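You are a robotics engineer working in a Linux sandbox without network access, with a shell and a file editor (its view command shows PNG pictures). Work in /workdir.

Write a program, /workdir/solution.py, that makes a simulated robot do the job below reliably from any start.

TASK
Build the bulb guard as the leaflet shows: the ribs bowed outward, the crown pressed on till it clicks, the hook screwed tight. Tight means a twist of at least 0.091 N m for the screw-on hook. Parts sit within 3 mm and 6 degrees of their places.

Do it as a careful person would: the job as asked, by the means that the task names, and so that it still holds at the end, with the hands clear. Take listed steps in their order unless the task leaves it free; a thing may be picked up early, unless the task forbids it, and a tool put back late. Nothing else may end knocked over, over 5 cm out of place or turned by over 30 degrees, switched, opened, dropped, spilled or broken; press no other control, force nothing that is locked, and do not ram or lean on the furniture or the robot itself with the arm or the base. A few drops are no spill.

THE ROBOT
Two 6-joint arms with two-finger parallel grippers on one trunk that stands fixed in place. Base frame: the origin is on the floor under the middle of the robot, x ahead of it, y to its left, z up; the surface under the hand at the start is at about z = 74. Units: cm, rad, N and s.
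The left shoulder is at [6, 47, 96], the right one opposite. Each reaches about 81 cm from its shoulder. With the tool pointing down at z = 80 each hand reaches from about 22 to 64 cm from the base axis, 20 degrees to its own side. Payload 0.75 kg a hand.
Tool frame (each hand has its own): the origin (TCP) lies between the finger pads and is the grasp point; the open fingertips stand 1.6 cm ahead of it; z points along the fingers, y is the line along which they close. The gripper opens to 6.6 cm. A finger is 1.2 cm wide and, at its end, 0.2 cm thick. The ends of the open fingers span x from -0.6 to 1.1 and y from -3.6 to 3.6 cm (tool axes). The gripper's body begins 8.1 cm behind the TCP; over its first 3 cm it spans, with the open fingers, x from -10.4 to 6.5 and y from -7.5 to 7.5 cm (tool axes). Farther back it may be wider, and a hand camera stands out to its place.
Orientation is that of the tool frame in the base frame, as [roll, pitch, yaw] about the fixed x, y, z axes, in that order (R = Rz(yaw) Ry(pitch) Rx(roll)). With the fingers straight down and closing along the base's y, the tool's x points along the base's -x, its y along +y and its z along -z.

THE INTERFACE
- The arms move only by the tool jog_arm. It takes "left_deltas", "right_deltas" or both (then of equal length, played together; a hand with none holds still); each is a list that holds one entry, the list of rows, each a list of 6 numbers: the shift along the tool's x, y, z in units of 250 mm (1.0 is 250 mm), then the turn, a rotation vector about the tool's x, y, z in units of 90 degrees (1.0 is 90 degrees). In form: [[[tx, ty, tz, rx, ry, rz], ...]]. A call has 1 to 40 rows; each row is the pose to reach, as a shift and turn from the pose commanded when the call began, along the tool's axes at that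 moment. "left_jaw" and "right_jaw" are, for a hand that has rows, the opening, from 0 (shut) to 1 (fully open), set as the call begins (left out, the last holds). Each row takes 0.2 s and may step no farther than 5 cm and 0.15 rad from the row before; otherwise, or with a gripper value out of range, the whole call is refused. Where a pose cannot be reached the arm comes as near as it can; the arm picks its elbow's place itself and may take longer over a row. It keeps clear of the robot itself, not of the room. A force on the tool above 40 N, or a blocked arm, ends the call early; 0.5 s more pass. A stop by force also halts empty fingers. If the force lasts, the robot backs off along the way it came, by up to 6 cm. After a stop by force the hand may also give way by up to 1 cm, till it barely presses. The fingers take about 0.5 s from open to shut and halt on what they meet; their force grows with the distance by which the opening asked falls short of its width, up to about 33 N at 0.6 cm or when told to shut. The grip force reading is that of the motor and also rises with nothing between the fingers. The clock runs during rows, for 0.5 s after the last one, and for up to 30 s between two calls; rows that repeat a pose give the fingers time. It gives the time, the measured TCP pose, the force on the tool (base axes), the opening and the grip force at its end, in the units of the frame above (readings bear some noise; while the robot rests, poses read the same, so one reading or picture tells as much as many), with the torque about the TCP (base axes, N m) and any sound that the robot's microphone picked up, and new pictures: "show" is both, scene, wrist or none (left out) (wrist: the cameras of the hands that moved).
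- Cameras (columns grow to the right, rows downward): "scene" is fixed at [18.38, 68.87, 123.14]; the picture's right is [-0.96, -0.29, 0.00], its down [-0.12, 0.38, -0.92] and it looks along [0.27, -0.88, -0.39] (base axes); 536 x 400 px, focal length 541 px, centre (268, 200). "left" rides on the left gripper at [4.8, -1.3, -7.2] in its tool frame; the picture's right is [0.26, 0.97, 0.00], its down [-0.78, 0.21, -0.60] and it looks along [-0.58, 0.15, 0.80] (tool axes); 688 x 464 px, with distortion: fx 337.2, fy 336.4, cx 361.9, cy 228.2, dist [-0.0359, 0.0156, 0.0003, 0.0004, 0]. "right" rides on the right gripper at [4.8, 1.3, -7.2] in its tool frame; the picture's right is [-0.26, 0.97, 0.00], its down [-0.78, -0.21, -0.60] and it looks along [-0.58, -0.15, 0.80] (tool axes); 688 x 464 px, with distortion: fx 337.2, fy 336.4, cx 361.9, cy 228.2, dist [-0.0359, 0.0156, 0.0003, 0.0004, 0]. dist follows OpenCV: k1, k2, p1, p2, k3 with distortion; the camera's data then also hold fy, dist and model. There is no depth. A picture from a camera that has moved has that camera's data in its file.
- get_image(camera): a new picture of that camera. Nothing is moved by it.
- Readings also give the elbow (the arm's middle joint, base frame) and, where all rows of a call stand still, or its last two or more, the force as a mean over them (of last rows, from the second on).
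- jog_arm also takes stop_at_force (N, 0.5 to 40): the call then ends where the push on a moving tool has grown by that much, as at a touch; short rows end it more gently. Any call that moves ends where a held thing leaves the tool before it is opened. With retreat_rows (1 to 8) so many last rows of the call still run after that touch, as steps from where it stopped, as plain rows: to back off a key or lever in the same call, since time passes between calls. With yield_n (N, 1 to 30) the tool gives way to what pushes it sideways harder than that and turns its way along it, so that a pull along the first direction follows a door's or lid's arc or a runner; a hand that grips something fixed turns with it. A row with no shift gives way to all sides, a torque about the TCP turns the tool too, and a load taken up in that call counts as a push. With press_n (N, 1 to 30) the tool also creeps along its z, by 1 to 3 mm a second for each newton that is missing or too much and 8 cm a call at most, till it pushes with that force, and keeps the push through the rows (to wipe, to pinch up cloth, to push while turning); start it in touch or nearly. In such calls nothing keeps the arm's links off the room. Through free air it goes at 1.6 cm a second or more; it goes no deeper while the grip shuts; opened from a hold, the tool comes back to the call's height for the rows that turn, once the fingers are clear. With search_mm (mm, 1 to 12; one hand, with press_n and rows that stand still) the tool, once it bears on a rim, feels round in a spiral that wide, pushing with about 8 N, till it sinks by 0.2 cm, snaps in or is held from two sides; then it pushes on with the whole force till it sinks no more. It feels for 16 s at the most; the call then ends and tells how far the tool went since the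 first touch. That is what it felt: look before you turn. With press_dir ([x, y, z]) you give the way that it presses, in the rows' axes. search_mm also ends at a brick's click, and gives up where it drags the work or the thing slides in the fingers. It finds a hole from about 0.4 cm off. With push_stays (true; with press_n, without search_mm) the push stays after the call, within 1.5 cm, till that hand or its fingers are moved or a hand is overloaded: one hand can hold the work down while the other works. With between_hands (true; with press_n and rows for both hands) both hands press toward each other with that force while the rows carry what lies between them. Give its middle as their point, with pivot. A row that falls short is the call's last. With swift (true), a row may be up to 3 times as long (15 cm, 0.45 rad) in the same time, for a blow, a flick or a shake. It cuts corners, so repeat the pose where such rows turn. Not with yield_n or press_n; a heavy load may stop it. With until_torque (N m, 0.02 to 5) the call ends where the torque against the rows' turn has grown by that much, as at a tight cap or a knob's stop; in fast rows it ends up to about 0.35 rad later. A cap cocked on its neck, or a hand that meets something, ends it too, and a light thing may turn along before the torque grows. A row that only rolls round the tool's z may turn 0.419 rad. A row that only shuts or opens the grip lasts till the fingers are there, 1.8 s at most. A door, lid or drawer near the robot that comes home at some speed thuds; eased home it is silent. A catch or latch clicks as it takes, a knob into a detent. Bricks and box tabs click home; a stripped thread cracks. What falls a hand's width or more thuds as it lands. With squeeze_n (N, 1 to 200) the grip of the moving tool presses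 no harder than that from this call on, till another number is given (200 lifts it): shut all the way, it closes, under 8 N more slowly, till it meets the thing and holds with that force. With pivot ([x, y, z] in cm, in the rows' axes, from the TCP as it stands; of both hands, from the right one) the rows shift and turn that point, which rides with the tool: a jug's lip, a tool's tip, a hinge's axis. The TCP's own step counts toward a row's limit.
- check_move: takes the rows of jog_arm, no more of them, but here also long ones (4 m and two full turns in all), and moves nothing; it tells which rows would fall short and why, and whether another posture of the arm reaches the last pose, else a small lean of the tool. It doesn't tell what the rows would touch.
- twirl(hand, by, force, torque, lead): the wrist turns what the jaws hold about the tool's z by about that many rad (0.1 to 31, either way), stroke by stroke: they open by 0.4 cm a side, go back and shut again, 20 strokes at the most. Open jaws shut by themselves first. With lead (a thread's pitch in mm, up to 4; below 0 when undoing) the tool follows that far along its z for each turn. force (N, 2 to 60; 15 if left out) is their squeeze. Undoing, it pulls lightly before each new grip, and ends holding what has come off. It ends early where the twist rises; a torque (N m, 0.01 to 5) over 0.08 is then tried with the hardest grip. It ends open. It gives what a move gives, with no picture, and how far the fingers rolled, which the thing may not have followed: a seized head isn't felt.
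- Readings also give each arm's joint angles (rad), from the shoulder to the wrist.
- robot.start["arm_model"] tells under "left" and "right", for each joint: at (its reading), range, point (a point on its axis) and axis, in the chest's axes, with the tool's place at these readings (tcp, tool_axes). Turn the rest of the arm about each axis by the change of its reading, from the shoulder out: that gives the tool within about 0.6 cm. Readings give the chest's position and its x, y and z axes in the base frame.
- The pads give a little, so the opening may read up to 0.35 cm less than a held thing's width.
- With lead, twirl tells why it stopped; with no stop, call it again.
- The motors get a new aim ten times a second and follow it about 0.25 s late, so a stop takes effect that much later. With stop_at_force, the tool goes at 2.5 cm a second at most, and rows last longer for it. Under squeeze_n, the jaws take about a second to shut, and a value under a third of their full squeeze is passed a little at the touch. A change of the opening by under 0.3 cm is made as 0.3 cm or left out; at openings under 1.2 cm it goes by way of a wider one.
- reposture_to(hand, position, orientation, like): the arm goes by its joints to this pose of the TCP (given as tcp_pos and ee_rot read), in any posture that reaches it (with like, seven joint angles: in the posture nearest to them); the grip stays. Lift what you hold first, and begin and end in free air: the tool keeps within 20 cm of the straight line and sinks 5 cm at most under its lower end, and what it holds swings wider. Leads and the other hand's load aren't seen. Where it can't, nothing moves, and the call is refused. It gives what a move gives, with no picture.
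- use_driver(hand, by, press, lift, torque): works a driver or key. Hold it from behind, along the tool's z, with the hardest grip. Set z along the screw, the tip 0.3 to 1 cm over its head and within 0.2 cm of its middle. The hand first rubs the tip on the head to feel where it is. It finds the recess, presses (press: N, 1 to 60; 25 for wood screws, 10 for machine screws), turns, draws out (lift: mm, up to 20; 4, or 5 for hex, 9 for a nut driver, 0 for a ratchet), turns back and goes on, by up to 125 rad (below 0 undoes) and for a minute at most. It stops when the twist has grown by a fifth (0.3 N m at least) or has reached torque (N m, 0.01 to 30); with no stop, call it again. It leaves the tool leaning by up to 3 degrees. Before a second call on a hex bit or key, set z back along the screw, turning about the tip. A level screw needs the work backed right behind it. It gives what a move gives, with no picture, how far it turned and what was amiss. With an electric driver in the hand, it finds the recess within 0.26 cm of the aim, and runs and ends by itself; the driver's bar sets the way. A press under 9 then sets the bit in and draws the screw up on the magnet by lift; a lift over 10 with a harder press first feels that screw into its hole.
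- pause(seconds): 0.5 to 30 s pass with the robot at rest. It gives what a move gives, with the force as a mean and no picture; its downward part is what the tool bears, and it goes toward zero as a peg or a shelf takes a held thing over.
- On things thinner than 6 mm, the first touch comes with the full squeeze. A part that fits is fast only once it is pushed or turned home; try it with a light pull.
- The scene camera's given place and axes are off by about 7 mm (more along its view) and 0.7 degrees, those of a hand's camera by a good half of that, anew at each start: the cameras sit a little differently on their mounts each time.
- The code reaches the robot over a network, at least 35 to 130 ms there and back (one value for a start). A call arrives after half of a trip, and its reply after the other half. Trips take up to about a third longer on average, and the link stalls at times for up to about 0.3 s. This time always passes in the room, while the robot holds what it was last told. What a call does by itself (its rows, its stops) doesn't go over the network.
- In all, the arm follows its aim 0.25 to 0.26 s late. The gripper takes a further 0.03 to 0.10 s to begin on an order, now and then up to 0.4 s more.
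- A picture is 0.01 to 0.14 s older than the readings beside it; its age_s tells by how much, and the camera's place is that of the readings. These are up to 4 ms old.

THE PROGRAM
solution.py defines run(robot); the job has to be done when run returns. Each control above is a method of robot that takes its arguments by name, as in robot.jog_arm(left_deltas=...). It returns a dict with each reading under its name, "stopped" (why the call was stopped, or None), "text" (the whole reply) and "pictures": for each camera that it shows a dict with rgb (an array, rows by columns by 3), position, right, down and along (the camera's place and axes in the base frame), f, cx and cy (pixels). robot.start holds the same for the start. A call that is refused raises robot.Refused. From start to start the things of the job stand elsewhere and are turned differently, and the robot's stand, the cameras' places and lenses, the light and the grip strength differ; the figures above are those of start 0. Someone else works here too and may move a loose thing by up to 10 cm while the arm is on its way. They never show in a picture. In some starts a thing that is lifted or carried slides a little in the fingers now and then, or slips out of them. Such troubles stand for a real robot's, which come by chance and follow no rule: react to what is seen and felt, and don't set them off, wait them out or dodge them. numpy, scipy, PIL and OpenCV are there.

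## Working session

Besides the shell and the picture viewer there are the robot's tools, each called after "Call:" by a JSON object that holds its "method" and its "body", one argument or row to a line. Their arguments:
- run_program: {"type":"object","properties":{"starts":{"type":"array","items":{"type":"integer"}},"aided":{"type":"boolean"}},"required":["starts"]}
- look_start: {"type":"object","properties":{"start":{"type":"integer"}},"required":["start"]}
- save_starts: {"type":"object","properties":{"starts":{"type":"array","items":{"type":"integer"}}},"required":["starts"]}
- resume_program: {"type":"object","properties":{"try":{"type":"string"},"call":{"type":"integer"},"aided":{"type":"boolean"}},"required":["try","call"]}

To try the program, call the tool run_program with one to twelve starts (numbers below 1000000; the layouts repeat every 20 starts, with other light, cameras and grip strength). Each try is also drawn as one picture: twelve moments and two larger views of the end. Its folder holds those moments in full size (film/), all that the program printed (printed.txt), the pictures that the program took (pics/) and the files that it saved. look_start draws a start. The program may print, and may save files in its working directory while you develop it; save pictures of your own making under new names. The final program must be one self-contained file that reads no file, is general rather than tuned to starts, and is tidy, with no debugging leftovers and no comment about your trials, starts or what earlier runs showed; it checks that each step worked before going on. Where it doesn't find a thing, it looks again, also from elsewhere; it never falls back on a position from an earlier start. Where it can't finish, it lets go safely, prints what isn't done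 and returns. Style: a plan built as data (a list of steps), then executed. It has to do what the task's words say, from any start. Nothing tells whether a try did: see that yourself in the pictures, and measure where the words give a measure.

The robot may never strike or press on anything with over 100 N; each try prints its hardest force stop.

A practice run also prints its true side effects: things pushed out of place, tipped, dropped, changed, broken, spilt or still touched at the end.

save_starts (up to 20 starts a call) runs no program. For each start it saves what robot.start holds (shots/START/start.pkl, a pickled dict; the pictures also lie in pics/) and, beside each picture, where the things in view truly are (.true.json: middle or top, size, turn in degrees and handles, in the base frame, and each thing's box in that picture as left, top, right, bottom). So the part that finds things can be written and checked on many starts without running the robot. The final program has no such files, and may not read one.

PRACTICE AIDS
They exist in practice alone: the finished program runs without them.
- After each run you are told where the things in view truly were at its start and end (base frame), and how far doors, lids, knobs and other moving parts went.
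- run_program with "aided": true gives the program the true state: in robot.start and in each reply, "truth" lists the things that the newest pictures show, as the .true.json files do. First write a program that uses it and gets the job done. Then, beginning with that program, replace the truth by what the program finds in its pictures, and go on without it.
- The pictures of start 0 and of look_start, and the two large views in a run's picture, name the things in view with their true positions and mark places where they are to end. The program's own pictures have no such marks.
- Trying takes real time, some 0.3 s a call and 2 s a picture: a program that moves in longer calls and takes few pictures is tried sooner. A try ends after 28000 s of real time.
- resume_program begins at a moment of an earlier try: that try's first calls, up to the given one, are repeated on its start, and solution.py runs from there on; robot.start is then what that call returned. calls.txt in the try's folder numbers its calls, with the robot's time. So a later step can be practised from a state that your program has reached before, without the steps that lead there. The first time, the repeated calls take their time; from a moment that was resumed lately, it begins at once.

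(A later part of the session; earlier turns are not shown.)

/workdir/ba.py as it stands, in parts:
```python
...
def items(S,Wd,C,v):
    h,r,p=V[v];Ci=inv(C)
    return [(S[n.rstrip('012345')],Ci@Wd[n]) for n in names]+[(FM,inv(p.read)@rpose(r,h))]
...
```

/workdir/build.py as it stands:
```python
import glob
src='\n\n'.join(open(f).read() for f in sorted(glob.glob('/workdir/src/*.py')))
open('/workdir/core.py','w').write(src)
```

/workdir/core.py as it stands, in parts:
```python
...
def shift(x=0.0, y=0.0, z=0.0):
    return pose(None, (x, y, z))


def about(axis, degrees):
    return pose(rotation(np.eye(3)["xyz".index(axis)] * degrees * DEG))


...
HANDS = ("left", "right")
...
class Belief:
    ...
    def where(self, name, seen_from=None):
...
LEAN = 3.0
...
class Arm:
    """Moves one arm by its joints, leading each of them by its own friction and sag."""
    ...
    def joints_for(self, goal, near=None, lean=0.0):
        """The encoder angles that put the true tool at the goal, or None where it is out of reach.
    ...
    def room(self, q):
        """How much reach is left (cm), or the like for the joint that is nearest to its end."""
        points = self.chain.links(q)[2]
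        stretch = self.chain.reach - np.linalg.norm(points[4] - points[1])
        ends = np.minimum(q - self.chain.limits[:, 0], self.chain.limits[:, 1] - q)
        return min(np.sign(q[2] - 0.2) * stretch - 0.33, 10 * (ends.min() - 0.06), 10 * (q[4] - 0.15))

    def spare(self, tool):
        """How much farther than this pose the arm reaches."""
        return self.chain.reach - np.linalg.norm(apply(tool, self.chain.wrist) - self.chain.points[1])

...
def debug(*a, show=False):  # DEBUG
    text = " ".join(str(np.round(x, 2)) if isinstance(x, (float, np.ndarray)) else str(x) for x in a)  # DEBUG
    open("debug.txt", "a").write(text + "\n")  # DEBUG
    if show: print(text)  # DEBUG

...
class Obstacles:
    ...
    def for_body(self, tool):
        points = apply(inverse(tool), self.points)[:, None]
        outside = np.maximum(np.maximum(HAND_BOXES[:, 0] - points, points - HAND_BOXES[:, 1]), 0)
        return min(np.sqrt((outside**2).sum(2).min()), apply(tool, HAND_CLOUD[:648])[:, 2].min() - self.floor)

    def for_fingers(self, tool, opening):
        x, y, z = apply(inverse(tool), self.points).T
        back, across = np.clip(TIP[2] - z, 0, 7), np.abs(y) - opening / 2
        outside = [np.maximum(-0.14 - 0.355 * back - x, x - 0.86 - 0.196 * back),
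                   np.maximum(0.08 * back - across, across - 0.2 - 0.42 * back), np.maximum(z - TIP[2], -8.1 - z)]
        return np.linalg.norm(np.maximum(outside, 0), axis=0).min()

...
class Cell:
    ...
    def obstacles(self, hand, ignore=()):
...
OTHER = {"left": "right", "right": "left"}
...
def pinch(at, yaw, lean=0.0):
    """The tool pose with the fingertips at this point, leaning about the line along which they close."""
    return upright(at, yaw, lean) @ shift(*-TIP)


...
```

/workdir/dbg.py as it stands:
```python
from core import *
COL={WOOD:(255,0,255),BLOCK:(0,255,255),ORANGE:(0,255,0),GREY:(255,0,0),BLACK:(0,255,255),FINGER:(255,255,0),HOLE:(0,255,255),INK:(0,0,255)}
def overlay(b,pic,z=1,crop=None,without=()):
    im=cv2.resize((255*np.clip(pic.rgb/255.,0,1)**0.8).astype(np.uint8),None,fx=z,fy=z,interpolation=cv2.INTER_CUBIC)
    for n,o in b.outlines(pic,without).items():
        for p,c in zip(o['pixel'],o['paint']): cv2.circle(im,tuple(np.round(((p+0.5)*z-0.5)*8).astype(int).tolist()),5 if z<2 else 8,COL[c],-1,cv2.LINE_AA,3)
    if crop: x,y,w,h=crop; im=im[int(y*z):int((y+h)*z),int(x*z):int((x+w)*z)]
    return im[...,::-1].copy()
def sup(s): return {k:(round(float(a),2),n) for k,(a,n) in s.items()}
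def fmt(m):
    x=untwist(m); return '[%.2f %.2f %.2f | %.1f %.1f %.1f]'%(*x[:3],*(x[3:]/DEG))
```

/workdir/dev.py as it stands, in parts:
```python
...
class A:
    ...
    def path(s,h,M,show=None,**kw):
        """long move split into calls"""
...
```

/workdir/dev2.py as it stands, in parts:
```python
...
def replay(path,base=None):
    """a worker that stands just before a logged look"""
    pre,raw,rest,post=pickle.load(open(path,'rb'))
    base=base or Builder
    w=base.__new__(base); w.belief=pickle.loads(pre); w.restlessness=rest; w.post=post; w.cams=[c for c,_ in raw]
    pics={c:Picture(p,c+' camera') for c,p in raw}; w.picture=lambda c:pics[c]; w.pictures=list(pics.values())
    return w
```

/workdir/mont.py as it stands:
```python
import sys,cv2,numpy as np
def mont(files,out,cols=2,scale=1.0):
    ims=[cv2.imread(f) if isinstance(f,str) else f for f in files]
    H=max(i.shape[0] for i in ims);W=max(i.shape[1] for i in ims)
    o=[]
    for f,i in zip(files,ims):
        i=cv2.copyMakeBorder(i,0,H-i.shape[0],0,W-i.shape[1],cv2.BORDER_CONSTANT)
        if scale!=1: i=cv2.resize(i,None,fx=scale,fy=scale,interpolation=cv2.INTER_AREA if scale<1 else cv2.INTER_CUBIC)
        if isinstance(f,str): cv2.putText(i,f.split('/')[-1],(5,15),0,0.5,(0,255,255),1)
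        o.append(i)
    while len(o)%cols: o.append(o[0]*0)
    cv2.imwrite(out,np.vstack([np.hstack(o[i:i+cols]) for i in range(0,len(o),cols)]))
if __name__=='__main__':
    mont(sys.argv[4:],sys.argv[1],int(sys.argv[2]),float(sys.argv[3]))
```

```bash
cd /workdir; cat > my/sinkstat.py <<'E'
import glob,re,numpy as np,collections
rows=[]
for f in sorted(glob.glob('/workdir/runs/0[56]*_start*/debug.txt')):
    seq=collections.OrderedDict()
    for l in open(f):
        m=re.match(r'sink (rib \d) (\w+) (\d+) aim \[(.*?)\] landed \[(.*?)\] seen \[(.*?)\]',l)
        if m: seq.setdefault(m[1],[]).append((float(m[5].split()[2]),float(m[6].split()[2])))
    for r,s in seq.items(): rows.append((f.split('/')[-2],r,s))
fin=np.array([s[-1][1] for _,_,s in rows]); print(len(rows),np.percentile(fin,[0,1,5,25,50,75,95,99,100]).round(2))
print(collections.Counter(len(s) for _,_,s in rows))
for f,r,s in rows:
    if any(0.25<=z<0.9 for _,z in s): print(f,r,' '.join('%.2f'%z for _,z in s))
E
python3 my/sinkstat.py; grep -h "^felt" runs/0[3-6]*/debug.txt | head -40
```

```text
285 [-0.29 -0.17 -0.11 -0.08 -0.03  0.03  0.2   0.4   1.27]
Counter({1: 83, 2: 62, 4: 62, 3: 48, 5: 15, 6: 4, 7: 3, 9: 3, 14: 1, 68: 1, 47: 1, 21: 1, 19: 1})
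052_start113 rib 1 1.47 1.41 0.64 -0.13
052_start113 rib 4 1.47 1.44 1.39 0.32 0.04
052_start114 rib 1 0.27 0.19
052_start114 rib 3 1.32 1.00 0.42 0.41 1.35 1.30 -0.06
052_start114 rib 4 0.30 0.01
052_start116 rib 4 1.22 1.21 0.37 -0.07
052_start116 rib 6 1.33 1.27 0.70 -0.08
052_start117 rib 1 0.38 0.04
052_start117 rib 3 1.24 0.97 0.26 -0.06
052_start117 rib 4 1.74 1.45 1.46 1.53 1.48 0.91 0.79 0.38 1.44 1.38 1.61 1.30 1.47 0.07
052_start117 rib 6 1.45 0.27 -0.03
052_start121 rib 6 1.07 0.68 0.08
058_start2 rib 1 0.78 -0.02
058_start2 rib 2 0.54 0.59 0.53 1.19 0.57 0.56 1.15 0.58 0.54 1.86 1.84 1.85 1.82 1.76 1.75 1.71 1.71 0.33 0.35 0.35 0.34 0.33 0.35 0.36 0.40 0.42 0.38 0.40 0.41 0.41 0.43 0.44 0.44 0.43 0.45 0.44 0.44 0.46 0.46 0.45 0.45 0.45 0.46 0.45 1.90 0.59 0.56 0.44 0.44 0.44 0.45 0.44 0.44 0.45 1.27 1.81 0.39 0.39 0.39 0.39 0.39 0.40 1.73 0.31 0.31 0.32 1.68 0.24
058_start3 rib 1 1.38 1.25 0.66 -0.15
058_start3 rib 2 0.40 0.40 0.39 0.40 0.39 0.18
058_start5 rib 5 0.86 0.77 0.75 0.76 0.74 0.76 0.74 0.75 0.73 0.77 0.76 0.78 1.00 0.88 0.86 1.11 0.91 0.82 0.91 0.96 0.84 0.84 0.92 0.96 1.01 1.04 0.89 0.88 2.40 2.21 2.31 2.36 2.34 2.30 2.26 2.25 2.29 2.30 0.78 0.79 0.79 0.76 0.77 0.78 2.22 2.30 -0.08
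060_start200 rib 2 1.13 1.21 0.57 -0.10
060_start201 rib 1 0.69 0.36 -0.13
060_start201 rib 2 0.49 -0.13
060_start201 rib 6 0.75 -0.07
060_start202 rib 2 1.24 1.23 0.56 -0.05
060_start206 rib 5 0.66 -0.09
060_start207 rib 1 0.44 -0.07
060_start208 rib 1 0.37 -0.06
060_start209 rib 1 1.30 1.10 1.39 0.55 0.21
060_start209 rib 2 1.25 0.52 -0.01
060_start209 rib 4 1.32 0.70 -0.07
060_start209 rib 6 0.63 -0.02
061_start0 rib 3 1.23 1.25 0.71 0.16
061_start15 rib 1 1.33 0.55 0.03
061_start18 rib 1 0.26 0.23
061_start18 rib 5 1.59 0.30 0.27 0.26 0.25 0.27 0.25
061_start7 rib 1 1.36 1.60 0.34 0.09
061_start7 rib 4 1.21 1.31 1.31 0.31 -0.10
062_start211 rib 4 1.27 1.39 1.03 0.74 -0.09
062_start211 rib 5 1.56 1.65 1.15 0.26 0.26 1.60 1.58 1.15 0.25
062_start213 rib 5 0.96 0.52 -0.02
062_start214 rib 4 1.41 1.37 0.72 -0.05
062_start214 rib 6 1.72 1.68 0.35 0.27 0.27 -0.17
062_start217 rib 1 0.47 -0.11
062_start217 rib 6 0.42 0.01
062_start219 rib 4 1.04 0.50 -0.01
065_start231 rib 1 1.37 0.84 -0.08
065_start231 rib 4 1.24 0.98 0.31 0.32 0.54 0.28 0.28 0.34 0.28 0.30 1.58 0.76 0.38 0.43 1.90 1.42 1.40 1.57 -0.29
065_start232 rib 2 0.54 0.24
065_start232 rib 5 1.26 0.94 0.26 -0.05
065_start232 rib 6 1.12 1.60 0.83 0.05
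065_start233 rib 2 1.28 1.36 0.60 0.10
065_start234 rib 1 1.39 1.30 1.53 1.33 0.40 0.03
065_start234 rib 3 1.12 1.54 0.40 0.14
065_start237 rib 2 1.32 0.93 0.38 -0.09
065_start238 rib 1 0.62 -0.05
065_start238 rib 4 1.31 0.28 -0.12
065_start239 rib 1 1.38 0.69 0.77 0.02
065_start239 rib 4 1.06 1.35 1.24 0.29 -0.04
felt -0.04 [-0.07 -0.03  0.58]
felt -0.06 [-0.06 -0.03  0.57]
felt 0.76 [-0.06 -0.    0.05]
felt -0.04 [-0.13  0.01  0.46]
felt 0.22 [ 0.04 -0.1   0.09]
felt 1.73 [-0.1  -0.02  0.35]
```

```bash
cd /workdir; python3 mont.py my/m.jpg 2 0.6 runs/065_start231/o0{481_l,484_l,487_l,598_r}.jpg; ls runs/065_start231/film
```

```text
00_0s.png
01_43s.png
02_88s.png
03_128s.png
04_183s.png
05_231s.png
06_323s.png
07_407s.png
08_576s.png
09_709s.png
10_926s.png
11_1014s.png
```

View /workdir/my/m.jpg

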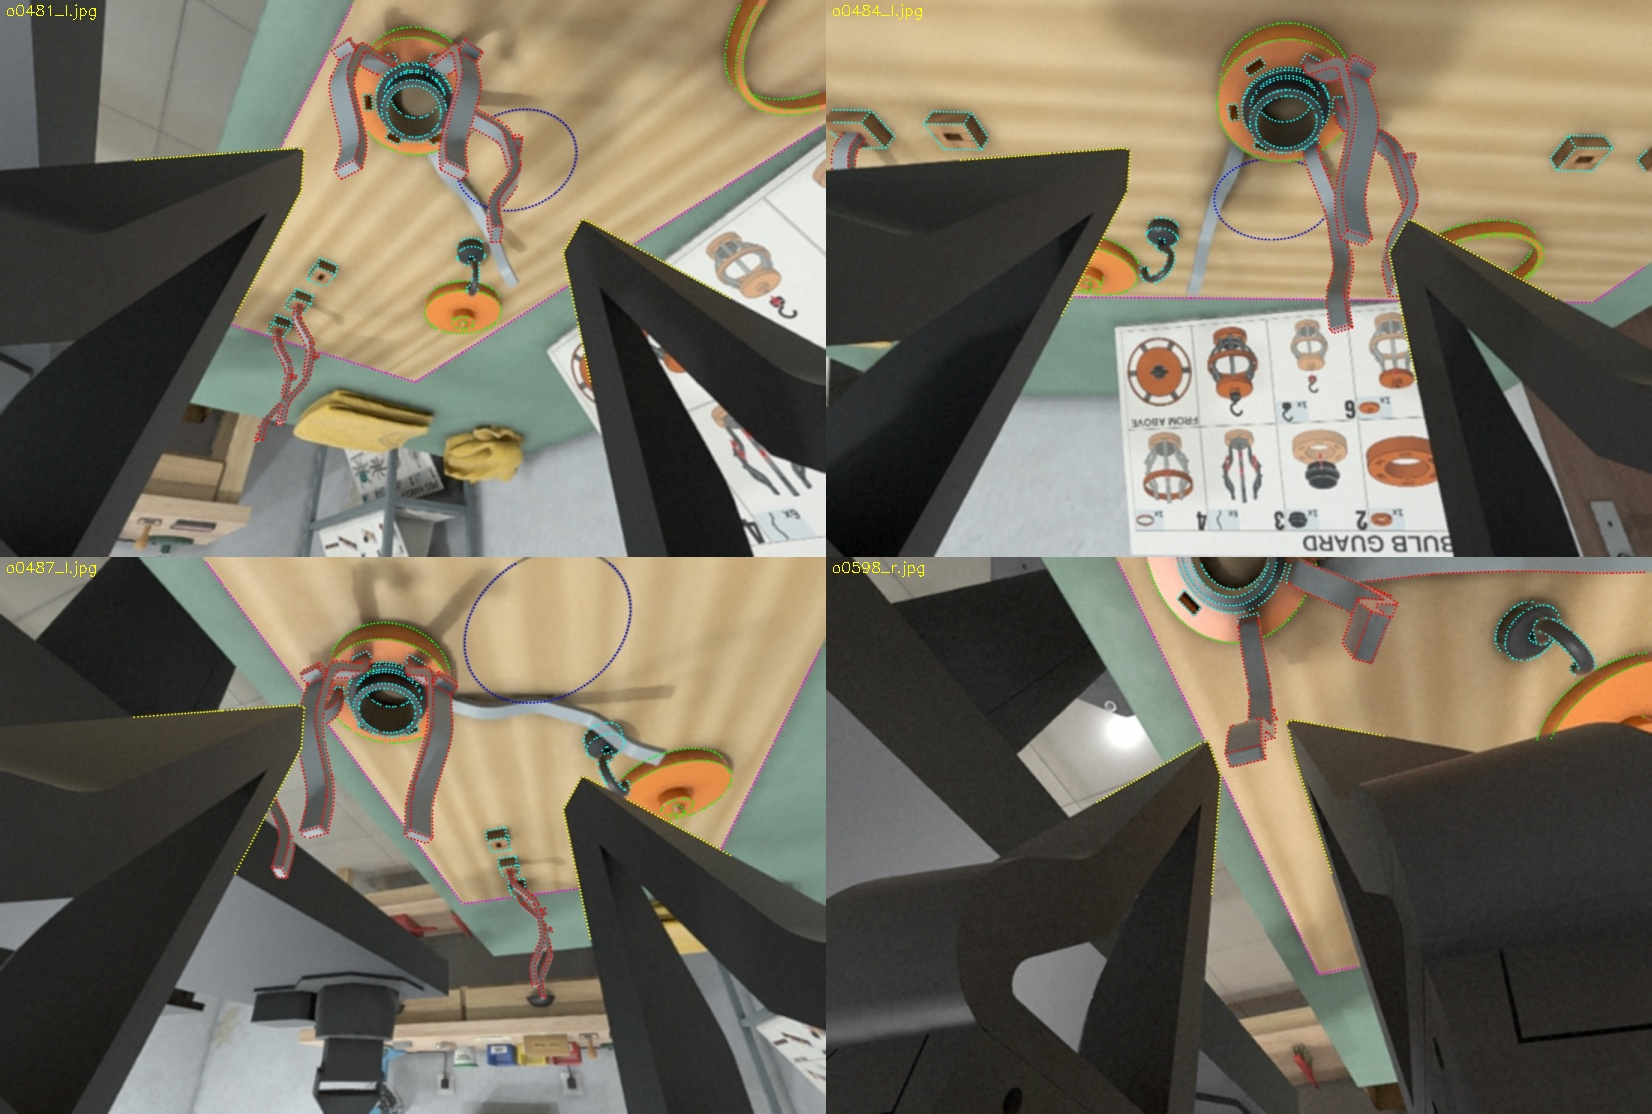

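```bash
cd /workdir; sed -n 170,244p src/a_geometry.py; cat my/full.py
```

```text
        p, q = [b + (end - b) / np.linalg.norm(end - b) * cut for end in (a, c)]
        out += [(1 - t) ** 2 * p + 2 * t * (1 - t) * b + t * t * q for t in (0, 0.33, 0.67, 1)]
    return out + [path[-1]]


TIP = np.array([0.36, 0.0, 1.68])  # midway between the fingertips, in the tool frame
BOARD_HALF = (15.5, 37.0)
HOLDERS = [(-6.0, 20.5), (-6.0, 26.7), (-6.0, 32.9), (-7.0, -20.5), (-7.0, -26.7), (-7.0, -32.9)]
RIBS = [f"rib {k + 1}" for k in range(6)]
COLLAR_TOP, SLOT_RADIUS = 1.6, 3.0
RIB_LINE = [(0, 0), (0, 2.67), (2.2, 5.5), (2.2, 9.45), (0.48, 11.96), (0.48, 13.8)]


def board_mesh():
    xs, ys = np.linspace(-1, 1, 7) * BOARD_HALF[0], np.linspace(-1, 1, 14) * BOARD_HALF[1]
    rim = np.array([(x, ys[0]) for x in xs[:-1]] + [(xs[-1], y) for y in ys[:-1]]
                   + [(x, ys[-1]) for x in xs[:0:-1]] + [(xs[0], y) for y in ys[:0:-1]])
    levels = [(0, -2.1), (1, -2.1)] + [(scale, 0) for scale in (1, 0.8, 0.6, 0.4, 0.2, 0)]
    rings = np.array([np.c_[rim * scale, np.full(len(rim), z)] for scale, z in levels])
    return Mesh([(rings, WOOD)], [(circle(4.655, 0, 48), INK)], floor=True)


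def finger_mesh(opening):
    """Both fingers: the tapering tips, and behind them a rough hull that only hides things."""
    surfaces = []
    for side in (1, -1):
        rings = []
        for back in (7.0, 5.3, 3.6, 1.8, 0.0):
            y = sorted(side * (opening / 2 + d) for d in (0.01 + 0.095 * back, 0.18 + 0.441 * back))
            rings.append(rect(-0.14 - 0.355 * back, 0.86 + 0.196 * back, *y, 1.68 - back))
        surfaces.append((capped(rings), FINGER))
        y = sorted(side * (opening / 2 + d) for d in (0.5, 3.7))
        surfaces.append((box(-2.6, 2.4, *y, -6.0, -4.2), ROOM))
    return Mesh(surfaces)


SLOT_MARKS = [(apply(about("z", 60 * k), rect(2.735, 3.275, -0.52, 0.52, COLLAR_TOP)), HOLE) for k in range(6)]
HOOK_LINE = [(1.42 * np.cos(a), 3.82 + 1.42 * np.sin(a)) for a in np.linspace(0, 225, 16) * DEG] + [(0, 2.1), (0, 1.4)]
MESHES = {
    "board": board_mesh(),
    "holders": Mesh([(box(x - 0.97, x + 0.97, y - 1.215, y + 1.215, 0, 1.2), BLOCK) for x, y in HOLDERS]),
    "collar": Mesh([(lathe([(2.1, 0.8), (2.1, 0), (3.9, 0), (3.9, 1.6), (2.1, 1.6), (2.1, 0.8)]), ORANGE)],
                   SLOT_MARKS),
    "bush": Mesh([(lathe([(1.7, 1), (1.7, 0), (2.05, 0), (2.05, 1.2), (2.5, 1.2), (2.5, 1.43), (2.04, 1.43),
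                          (2.04, 2.47), (1.7, 2.47), (1.7, 1)], 32), BLACK)]),
    "rib": Mesh([(sweep(rounded(RIB_LINE, 0.8), rect(-0.223, 0.223, -0.5, 0.5, 0)), GREY),
                 (box(2.42, 2.92, -0.5, 0.5, 6.43, 6.775), GREY)]),
    "hoop": Mesh([(lathe([(5.55, 0.7), (5.55, 0), (5.93, 0), (5.93, 1.38), (5.55, 1.38), (5.55, 0.7)], 48),
                   ORANGE)]),
    "crown": Mesh([(lathe([(0, 0), (4.27, 0), (4.27, 1.25), (2.7, 1.25), (1.19, 1.25)]), ORANGE),
                   (lathe([(1.19, 1.25), (1.19, 2.53), (0.32, 2.53), (0.32, 3.33), (0, 3.33)], 20), ORANGE)]),
    "hook": Mesh([(lathe([(0, 0), (1.3, 0), (1.3, 1.1), (0.3, 1.46), (0, 1.46)], 24), BLACK),
                  (sweep(HOOK_LINE, circle(0.28, 0, 10)), BLACK)]),
}


def round_probes(paint, inner, outer, top):
    return paint, circle(inner, top, 16), np.array([circle(outer, z, 16) for z in (0, top)])


def board_probes():
    sides = [(x * BOARD_HALF[0], y, 0, x, 0, 0) for x in (1, -1) for y in np.linspace(-33, 33, 12)]
    ends = [(x, y * BOARD_HALF[1], 0, 0, y, 0) for y in (1, -1) for x in np.linspace(-12, 12, 9)]
    rim, outward = np.hsplit(np.array(sides + ends), 2)
    return WOOD, rim - 1.5 * outward, np.array([rim + 1.5 * outward - [0, 0, z] for z in (0, 2.1)])


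# For searching: a paint, points on the thing, and for each of them two points beside it.
PROBES = {"board": board_probes(), "collar": round_probes(ORANGE, 3.4, 4.6, 1.6),
          "bush": round_probes(BLACK, 1.85, 3.1, 2.0), "hoop": round_probes(ORANGE, 5.74, 6.7, 1.0),
          "crown": round_probes(ORANGE, 3.7, 5.0, 1.25), "hook": round_probes(BLACK, 0.8, 2.0, 1.2)}


def kind(name):
    return name.split()[0]
import sys,time; sys.path.insert(0,'/workdir')
from dev2 import *
RESUME=None
UNTIL=99
def run(robot):
    w=make(Builder)(robot) if not RESUME else make(Builder).resume(robot,'/workdir/runs/%s/mark_%d.pkl'%RESUME[:2])
    for k,step in enumerate(PLAN[:UNTIL+1]):
        if RESUME and k<=RESUME[-1]: continue
        ok=carry_out(w,*step); w.mark(str(k))
        if not ok: print('FAILED',step[0]); w.give_up(); return
```

```bash
cd /workdir; python3 build.py; cat > my/t231.py <<'E'
import sys; sys.path.insert(0,'/workdir')
from dev2 import *
import time
def worker(path):
    w=replay(path); w.belief=w.post
    w.arms={}
    for h in HANDS:
        a=Arm.__new__(Arm); a.cell=w; a.belief=w.belief; a.hand=h; a.chain=w.belief.chains[h]; w.arms[h]=a
    w.clicked=False
    return w
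w=worker('/workdir/runs/065_start231/l0598.pkl'); b=w.belief
print(fmt(b.where('rib 4','board')), fmt(b.where('collar','board')), fmt(b.where('hook','board')))
name='rib 4'
for pts in [(2.2,0,8.1),(0,0,1.5),(2.2,0,6.0),(2.2,0,9.0),(1.1,0,4.1),(0.48,0,13.0),(1.34,0,10.7)]:
  for h in HANDS:
    arm=w.arms[h]; room=w.obstacles(h,[name,OTHER[h]]); here=b.where(name)
    for turn in range(0,360,90):
      for slant in (45,60,75,90,105,120,135):
        for yaw in (0,180):
            g=shift(*pts)@about('z',turn)@about('y',slant)@pinch((0,0,-0.25),yaw); t=here@g
            if t[2,2]>-0.5: continue
            body=min(room.for_body(shift(z=z)@t) for z in (0,3)); f=room.for_fingers(t,2.4)
            q=arm.joints_for(shift(z=2.5)@t,lean=LEAN)
            if body>0.3 and f>0.05 and q is not None: print(pts,h,turn,slant,yaw,'body %.2f f %.2f spare %.1f down %.2f'%(body,f,arm.spare(t),t[2,2]))
E
python3 my/t231.py
```

```text
[-6.60 -2.83 0.33 | 9.2 67.1 -14.6] [-9.93 -0.67 0.00 | 0.0 -0.0 -155.9] [3.17 -9.27 0.00 | 0.0 -0.0 -59.6]
(0.48, 0, 13.0) right 180 75 180 body 3.71 f 1.33 spare 0.8 down -0.99
(0.48, 0, 13.0) right 180 90 180 body 1.32 f 1.04 spare 3.1 down -0.92
(1.34, 0, 10.7) right 180 60 0 body 0.64 f 0.30 spare -0.5 down -0.99
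(1.34, 0, 10.7) right 180 75 180 body 1.40 f 0.29 spare 1.7 down -0.99
```

```bash
cd /workdir; cat runs/065_start236/printed.txt | cut -c1-220; grep -n "hook\|trace" runs/065_start236/debug.txt | cut -c1-200 | tail -30; cat my/sabot.py
```

```text
M10@405    call 456 jog_arm None {'heard': 'snap'}
M11@462 found hook board [ -7.   -12.49   0.  ] 0.0 view 0
trace hook right True 0.82 [ -0.14   0.04   0.44  -2.38   0.96 -40.78] call 521
start the hook on the crown's stud: the right arm cannot reach [34. -2. 94.]
trace hook right True 0.8 [ -0.02  -0.03  -0.03 -15.79   9.4  -39.39] call 579
start the hook on the crown's stud: the right arm cannot reach [35. -2. 94.]
askew [-0.   -0.03  1.37] 160.24
trace hook right False 0.7 [0. 0. 0. 0. 0. 0.] call 599
trace hook right False 0.7 [0. 0. 0. 0. 0. 0.] call 602
start the hook on the crown's stud: the hook has shifted in the fingers
trace hook right False 0.7 [0. 0. 0. 0. 0. 0.] call 607
found hook board [ 4.89 -4.91  0.  ] 0.0 view 0
found hook board [ 4.89 -4.9   0.  ] 0.0 view 0
pull 1 0.65 3.11 3.11
M12@675    call 783 jog_arm stopped in row 12 (right hand): the torque grew by the amount asked; c=m {}
twists [0.14 0.14 0.19 0.25 0.26]
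strokes 10 2.32
M13@791 M14@822 
PUSHED rib 2 75.20639114604177
  radii [(13.0, 4.32), (74.0, 4.34), (136.0, 4.31), (-48.0, 4.32), (-106.0, 4.4), (-165.0, 4.44)]
leans [0.36 0.27 0.04 0.33 0.15 0.19] [ 0.   -0.02  7.05] 0.28
M15@853   radii [(13.0, 4.32), (74.0, 4.34), (136.0, 4.31), (-48.0, 4.32), (-106.0, 4.4), (-165.0, 4.44)]
17:trace rib 4 None True 0.96 [ 0.   -0.   -0.    1.2   0.07  0.15] call 383
18:trace rib 6 None True 1.0 [-0.   -0.01  0.   -0.78  0.18 -0.71] call 383
24:found hook board [ -7.   -12.49   0.  ] 0.0 view 0
25:hook yaw 88.48
26:trace rib 2 None True 0.89 [-0.   -0.01  0.   -0.91  0.09 -0.02] call 499
27:trace rib 3 None True 0.93 [ 0.    0.    0.02  0.25  0.45 -2.37] call 508
28:sink hook right 0 aim [-0.08 -0.04] landed [0.1  0.05 0.22] seen [0.09 0.01 0.19] tilt [-0.12 -0.41  0.18] mouth 0 call 513
29:trace hook right True 0.82 [ -0.14   0.04   0.44  -2.38   0.96 -40.78] call 521
30:sink hook right 1 aim [-0.1  -0.02] landed [-0.13  0.03 -0.06] seen [-0.31  0.05  0.34] tilt [ -3.34   1.55 -40.88] mouth 0 call 521
34:sink hook right 0 aim [-0.03 -0.08] landed [0.02 0.03 0.49] seen [-0.03 -0.21  0.53] tilt [-0.05 -0.02  0.2 ] mouth 0 call 571
35:trace hook right True 0.8 [ -0.02  -0.03  -0.03 -15.79   9.4  -39.39] call 579
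36:sink hook right 1 aim [-0.03  0.01] landed [0.05 0.11 0.36] seen [ 0.02 -0.05  0.37] tilt [-15.65   9.46 -39.1 ] mouth 0 call 579
39:trace hook right False 0.7 [0. 0. 0. 0. 0. 0.] call 599
40:trace hook right False 0.7 [0. 0. 0. 0. 0. 0.] call 602
41:trace hook right False 0.7 [0. 0. 0. 0. 0. 0.] call 607
42:found hook board [ 4.89 -4.91  0.  ] 0.0 view 0
43:found hook board [ 4.89 -4.9   0.  ] 0.0 view 0
44:hook yaw 116.96
45:sink hook right 0 aim [-0.08 -0.05] landed [-0.08 -0.04 -0.01] seen [-0.08  0.02 -0.03] tilt [-0.5   0.64 -1.02] mouth 0 call 663
48:trace rib 6 None True 1.0 [ 0.    0.   -0.   -0.5   0.37 -0.12] call 683
61:trace rib 4 None True 0.91 [ 0.01 -0.    0.    0.3   0.3  -0.32] call 723
85:trace collar None True 0.85 [ -0.     0.03   0.     0.03  -0.01 -19.41] call 796
86:trace rib 1 None True 0.76 [ 0.01  0.   -0.   -0.08  0.86 -0.  ] call 796
88:trace rib 3 None True 0.96 [ 0.    0.   -0.   -1.04 -0.07  2.11] call 800
90:trace rib 1 None False 0.7 [0. 0. 0. 0. 0. 0.] call 804
92:trace rib 1 None True 0.73 [ 0.   -0.   -0.    0.09 -2.33 -0.17] call 808
95:inspect {'board': 0.8, 'holders': 0.79, 'rib 1': 0.81, 'rib 2': 0.92, 'rib 3': 0.94, 'rib 4': 1.0, 'rib 5': 0.97, 'rib 6': 0.92, 'collar': 0.88, 'hoop': 0.99, 'crown': 0.91, 'hook': 0.9, 'bush': 0.
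96:inspect {'board': 0.89, 'holders': 0.94, 'rib 1': 1.0, 'rib 2': 1.0, 'rib 3': 0.95, 'rib 4': 0.97, 'rib 5': 0.98, 'rib 6': 0.96, 'collar': 0.96, 'hoop': 0.99, 'crown': 0.99, 'hook': 0.99, 'bush': 0
import sys,time,traceback; sys.path.insert(0,'/workdir')
from dev2 import *
def radii(w):
    w.call('get_image',camera='scene')
    T=w.truth['things'] if isinstance(w.truth,dict) else w.truth
    c=[t for t in T if 'collar' in t['name']][0]['centre']
    print('  radii',[(t['yaw'],round(float(np.hypot(t['centre'][0]-c[0],t['centre'][1]-c[1])),2)) for t in T if 'rib' in t['name']])
def from_above(w,rng):
    b=w.belief; rib=RIBS[rng.integers(6)]; arm=w.arms['left']; turn=about('z',heading(w.seat_of(rib)))
    yaw=min((90,-90),key=lambda yaw:abs(arm.chain.solve(b.where('collar')@turn@pinch((4.5,0,RIB_TOP-0.6),yaw),arm.angles)[0][5]))
    at=lambda r,z=0:b.where('collar')@turn@pinch((r,0,RIB_TOP-0.6+z),yaw)
    w.travel('left',at(4.6,2.5),0.0); w.look('left'); arm.move(at(4.6),pace=0.7); w.look('left')
    for r in (4.2,3.7,3.3,3.05): arm.settle(apply(at(r),TIP),0.07)
    arm.move(at(4.6),pace=0.5); arm.move(at(4.6,3),pace=0.7); b.loosen('collar',3*JOSTLED)
    print('\nPUSHED',rib,heading(b.where(rib)))
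def from_side(w,rng):
    b=w.belief
    for k in rng.permutation(12):
        rib,hand=RIBS[k%6],HANDS[k//6]; arm=w.arms[hand]; turn=about('z',heading(w.seat_of(rib)))
        at=lambda r:b.where('collar')@turn@shift(r,0,9.2)@about('y',-15)@about('x',90)@pinch((0,0,0),0,-90)
        if all(arm.joints_for(at(r)) is not None and w.obstacles(hand).for_body(at(r))>1.5 for r in (5,9)): break
    w.travel(hand,at(9),0.0); w.look(hand); arm.move(at(6.4),pace=0.7); w.look(hand)
    for r in (5.8,5.3,4.9,4.75): arm.settle(apply(at(r),TIP),0.07)
    arm.move(at(6.4),pace=0.4); arm.move(at(9.5),pace=0.7); w.rest(hand)
    print('\nPUSHED',rib,heading(b.where(rib)))
def run(robot):
    seed=int(robot.start['pictures']['scene']['rgb'].sum()); rng=np.random.default_rng(seed)
    w=make(Builder)(robot)
    for k,step in enumerate(PLAN):
        try:
            if k==11 and seed%3==0: from_above(w,rng); radii(w)
            if k==15 and seed%3: from_side(w,rng)
            if k==15: radii(w)
        except Exception: traceback.print_exc(file=sys.stdout)
        ok=carry_out(w,*step)
        if k>9: w.mark(str(k))
        if not ok: print('FAILED',step[0]); w.give_up(); return
    radii(w)
```

```bash
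cd /workdir; ls runs/065_start236/o05*; python3 mont.py my/m.jpg 2 0.6 runs/065_start236/o0513_{r,l}.jpg runs/065_start236/o0521_{r,l}.jpg; sed -n 1,12p runs/065_start236/looks.txt >/dev/null; grep -E "^(508|513|521|571|579) " runs/065_start236/looks.txt
```

```text
runs/065_start236/o0508_l.jpg
runs/065_start236/o0508_r.jpg
runs/065_start236/o0513_l.jpg
runs/065_start236/o0513_r.jpg
runs/065_start236/o0521_l.jpg
runs/065_start236/o0521_r.jpg
runs/065_start236/o0525_r.jpg
runs/065_start236/o0527_l.jpg
runs/065_start236/o0527_r.jpg
runs/065_start236/o0531_l.jpg
runs/065_start236/o0531_r.jpg
runs/065_start236/o0535_l.jpg
runs/065_start236/o0535_r.jpg
runs/065_start236/o0543_r.jpg
runs/065_start236/o0548_l.jpg
runs/065_start236/o0548_r.jpg
runs/065_start236/o0552_l.jpg
runs/065_start236/o0552_r.jpg
runs/065_start236/o0556_l.jpg
runs/065_start236/o0556_r.jpg
runs/065_start236/o0563_l.jpg
runs/065_start236/o0563_r.jpg
runs/065_start236/o0571_l.jpg
runs/065_start236/o0571_r.jpg
runs/065_start236/o0579_l.jpg
runs/065_start236/o0579_r.jpg
runs/065_start236/o0583_r.jpg
runs/065_start236/o0585_l.jpg
runs/065_start236/o0585_r.jpg
runs/065_start236/o0592_r.jpg
runs/065_start236/o0599_r.jpg
508 ('right', 'left') board:100/108 holders:97/37 rib4:100/31 hoop:67/328 crown:78/279 hook:98/167 right:100/129 rib1:77/35 rib2:79/135 rib3:93/111 rib5:90/62 rib6:91/110 collar:78/51 bush:56/34 left:98/125
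513 ('right', 'left') board:100/110 holders:97/33 rib4:97/35 hoop:67/329 crown:80/275 hook:96/158 right:100/132 rib1:85/34 rib2:80/128 rib3:91/113 rib5:95/64 rib6:97/114 collar:80/51 bush:59/32 left:96/125
521 ('right', 'left') board:99/102 holders:94/32 rib4:100/26 hoop:68/334 crown:76/268 hook:82/78 right:99/129 rib1:88/33 rib2:86/130 rib3:95/110 rib5:95/63 rib6:91/107 collar:79/53 bush:55/31 left:95/127
571 ('right', 'left') board:100/125 holders:94/32 rib4:92/39 hoop:64/318 crown:76/289 hook:75/92 right:98/131 rib1:86/35 rib2:87/133 rib3:92/133 rib5:98/59 rib6:90/119 collar:78/58 bush:69/35 left:95/128
579 ('right', 'left') board:100/127 holders:94/33 rib4:100/40 hoop:64/319 crown:80/283 hook:80/46 right:95/128 rib1:88/34 rib2:89/133 rib3:89/131 rib5:100/58 rib6:90/120 collar:80/56 bush:74/34 left:95/128
```

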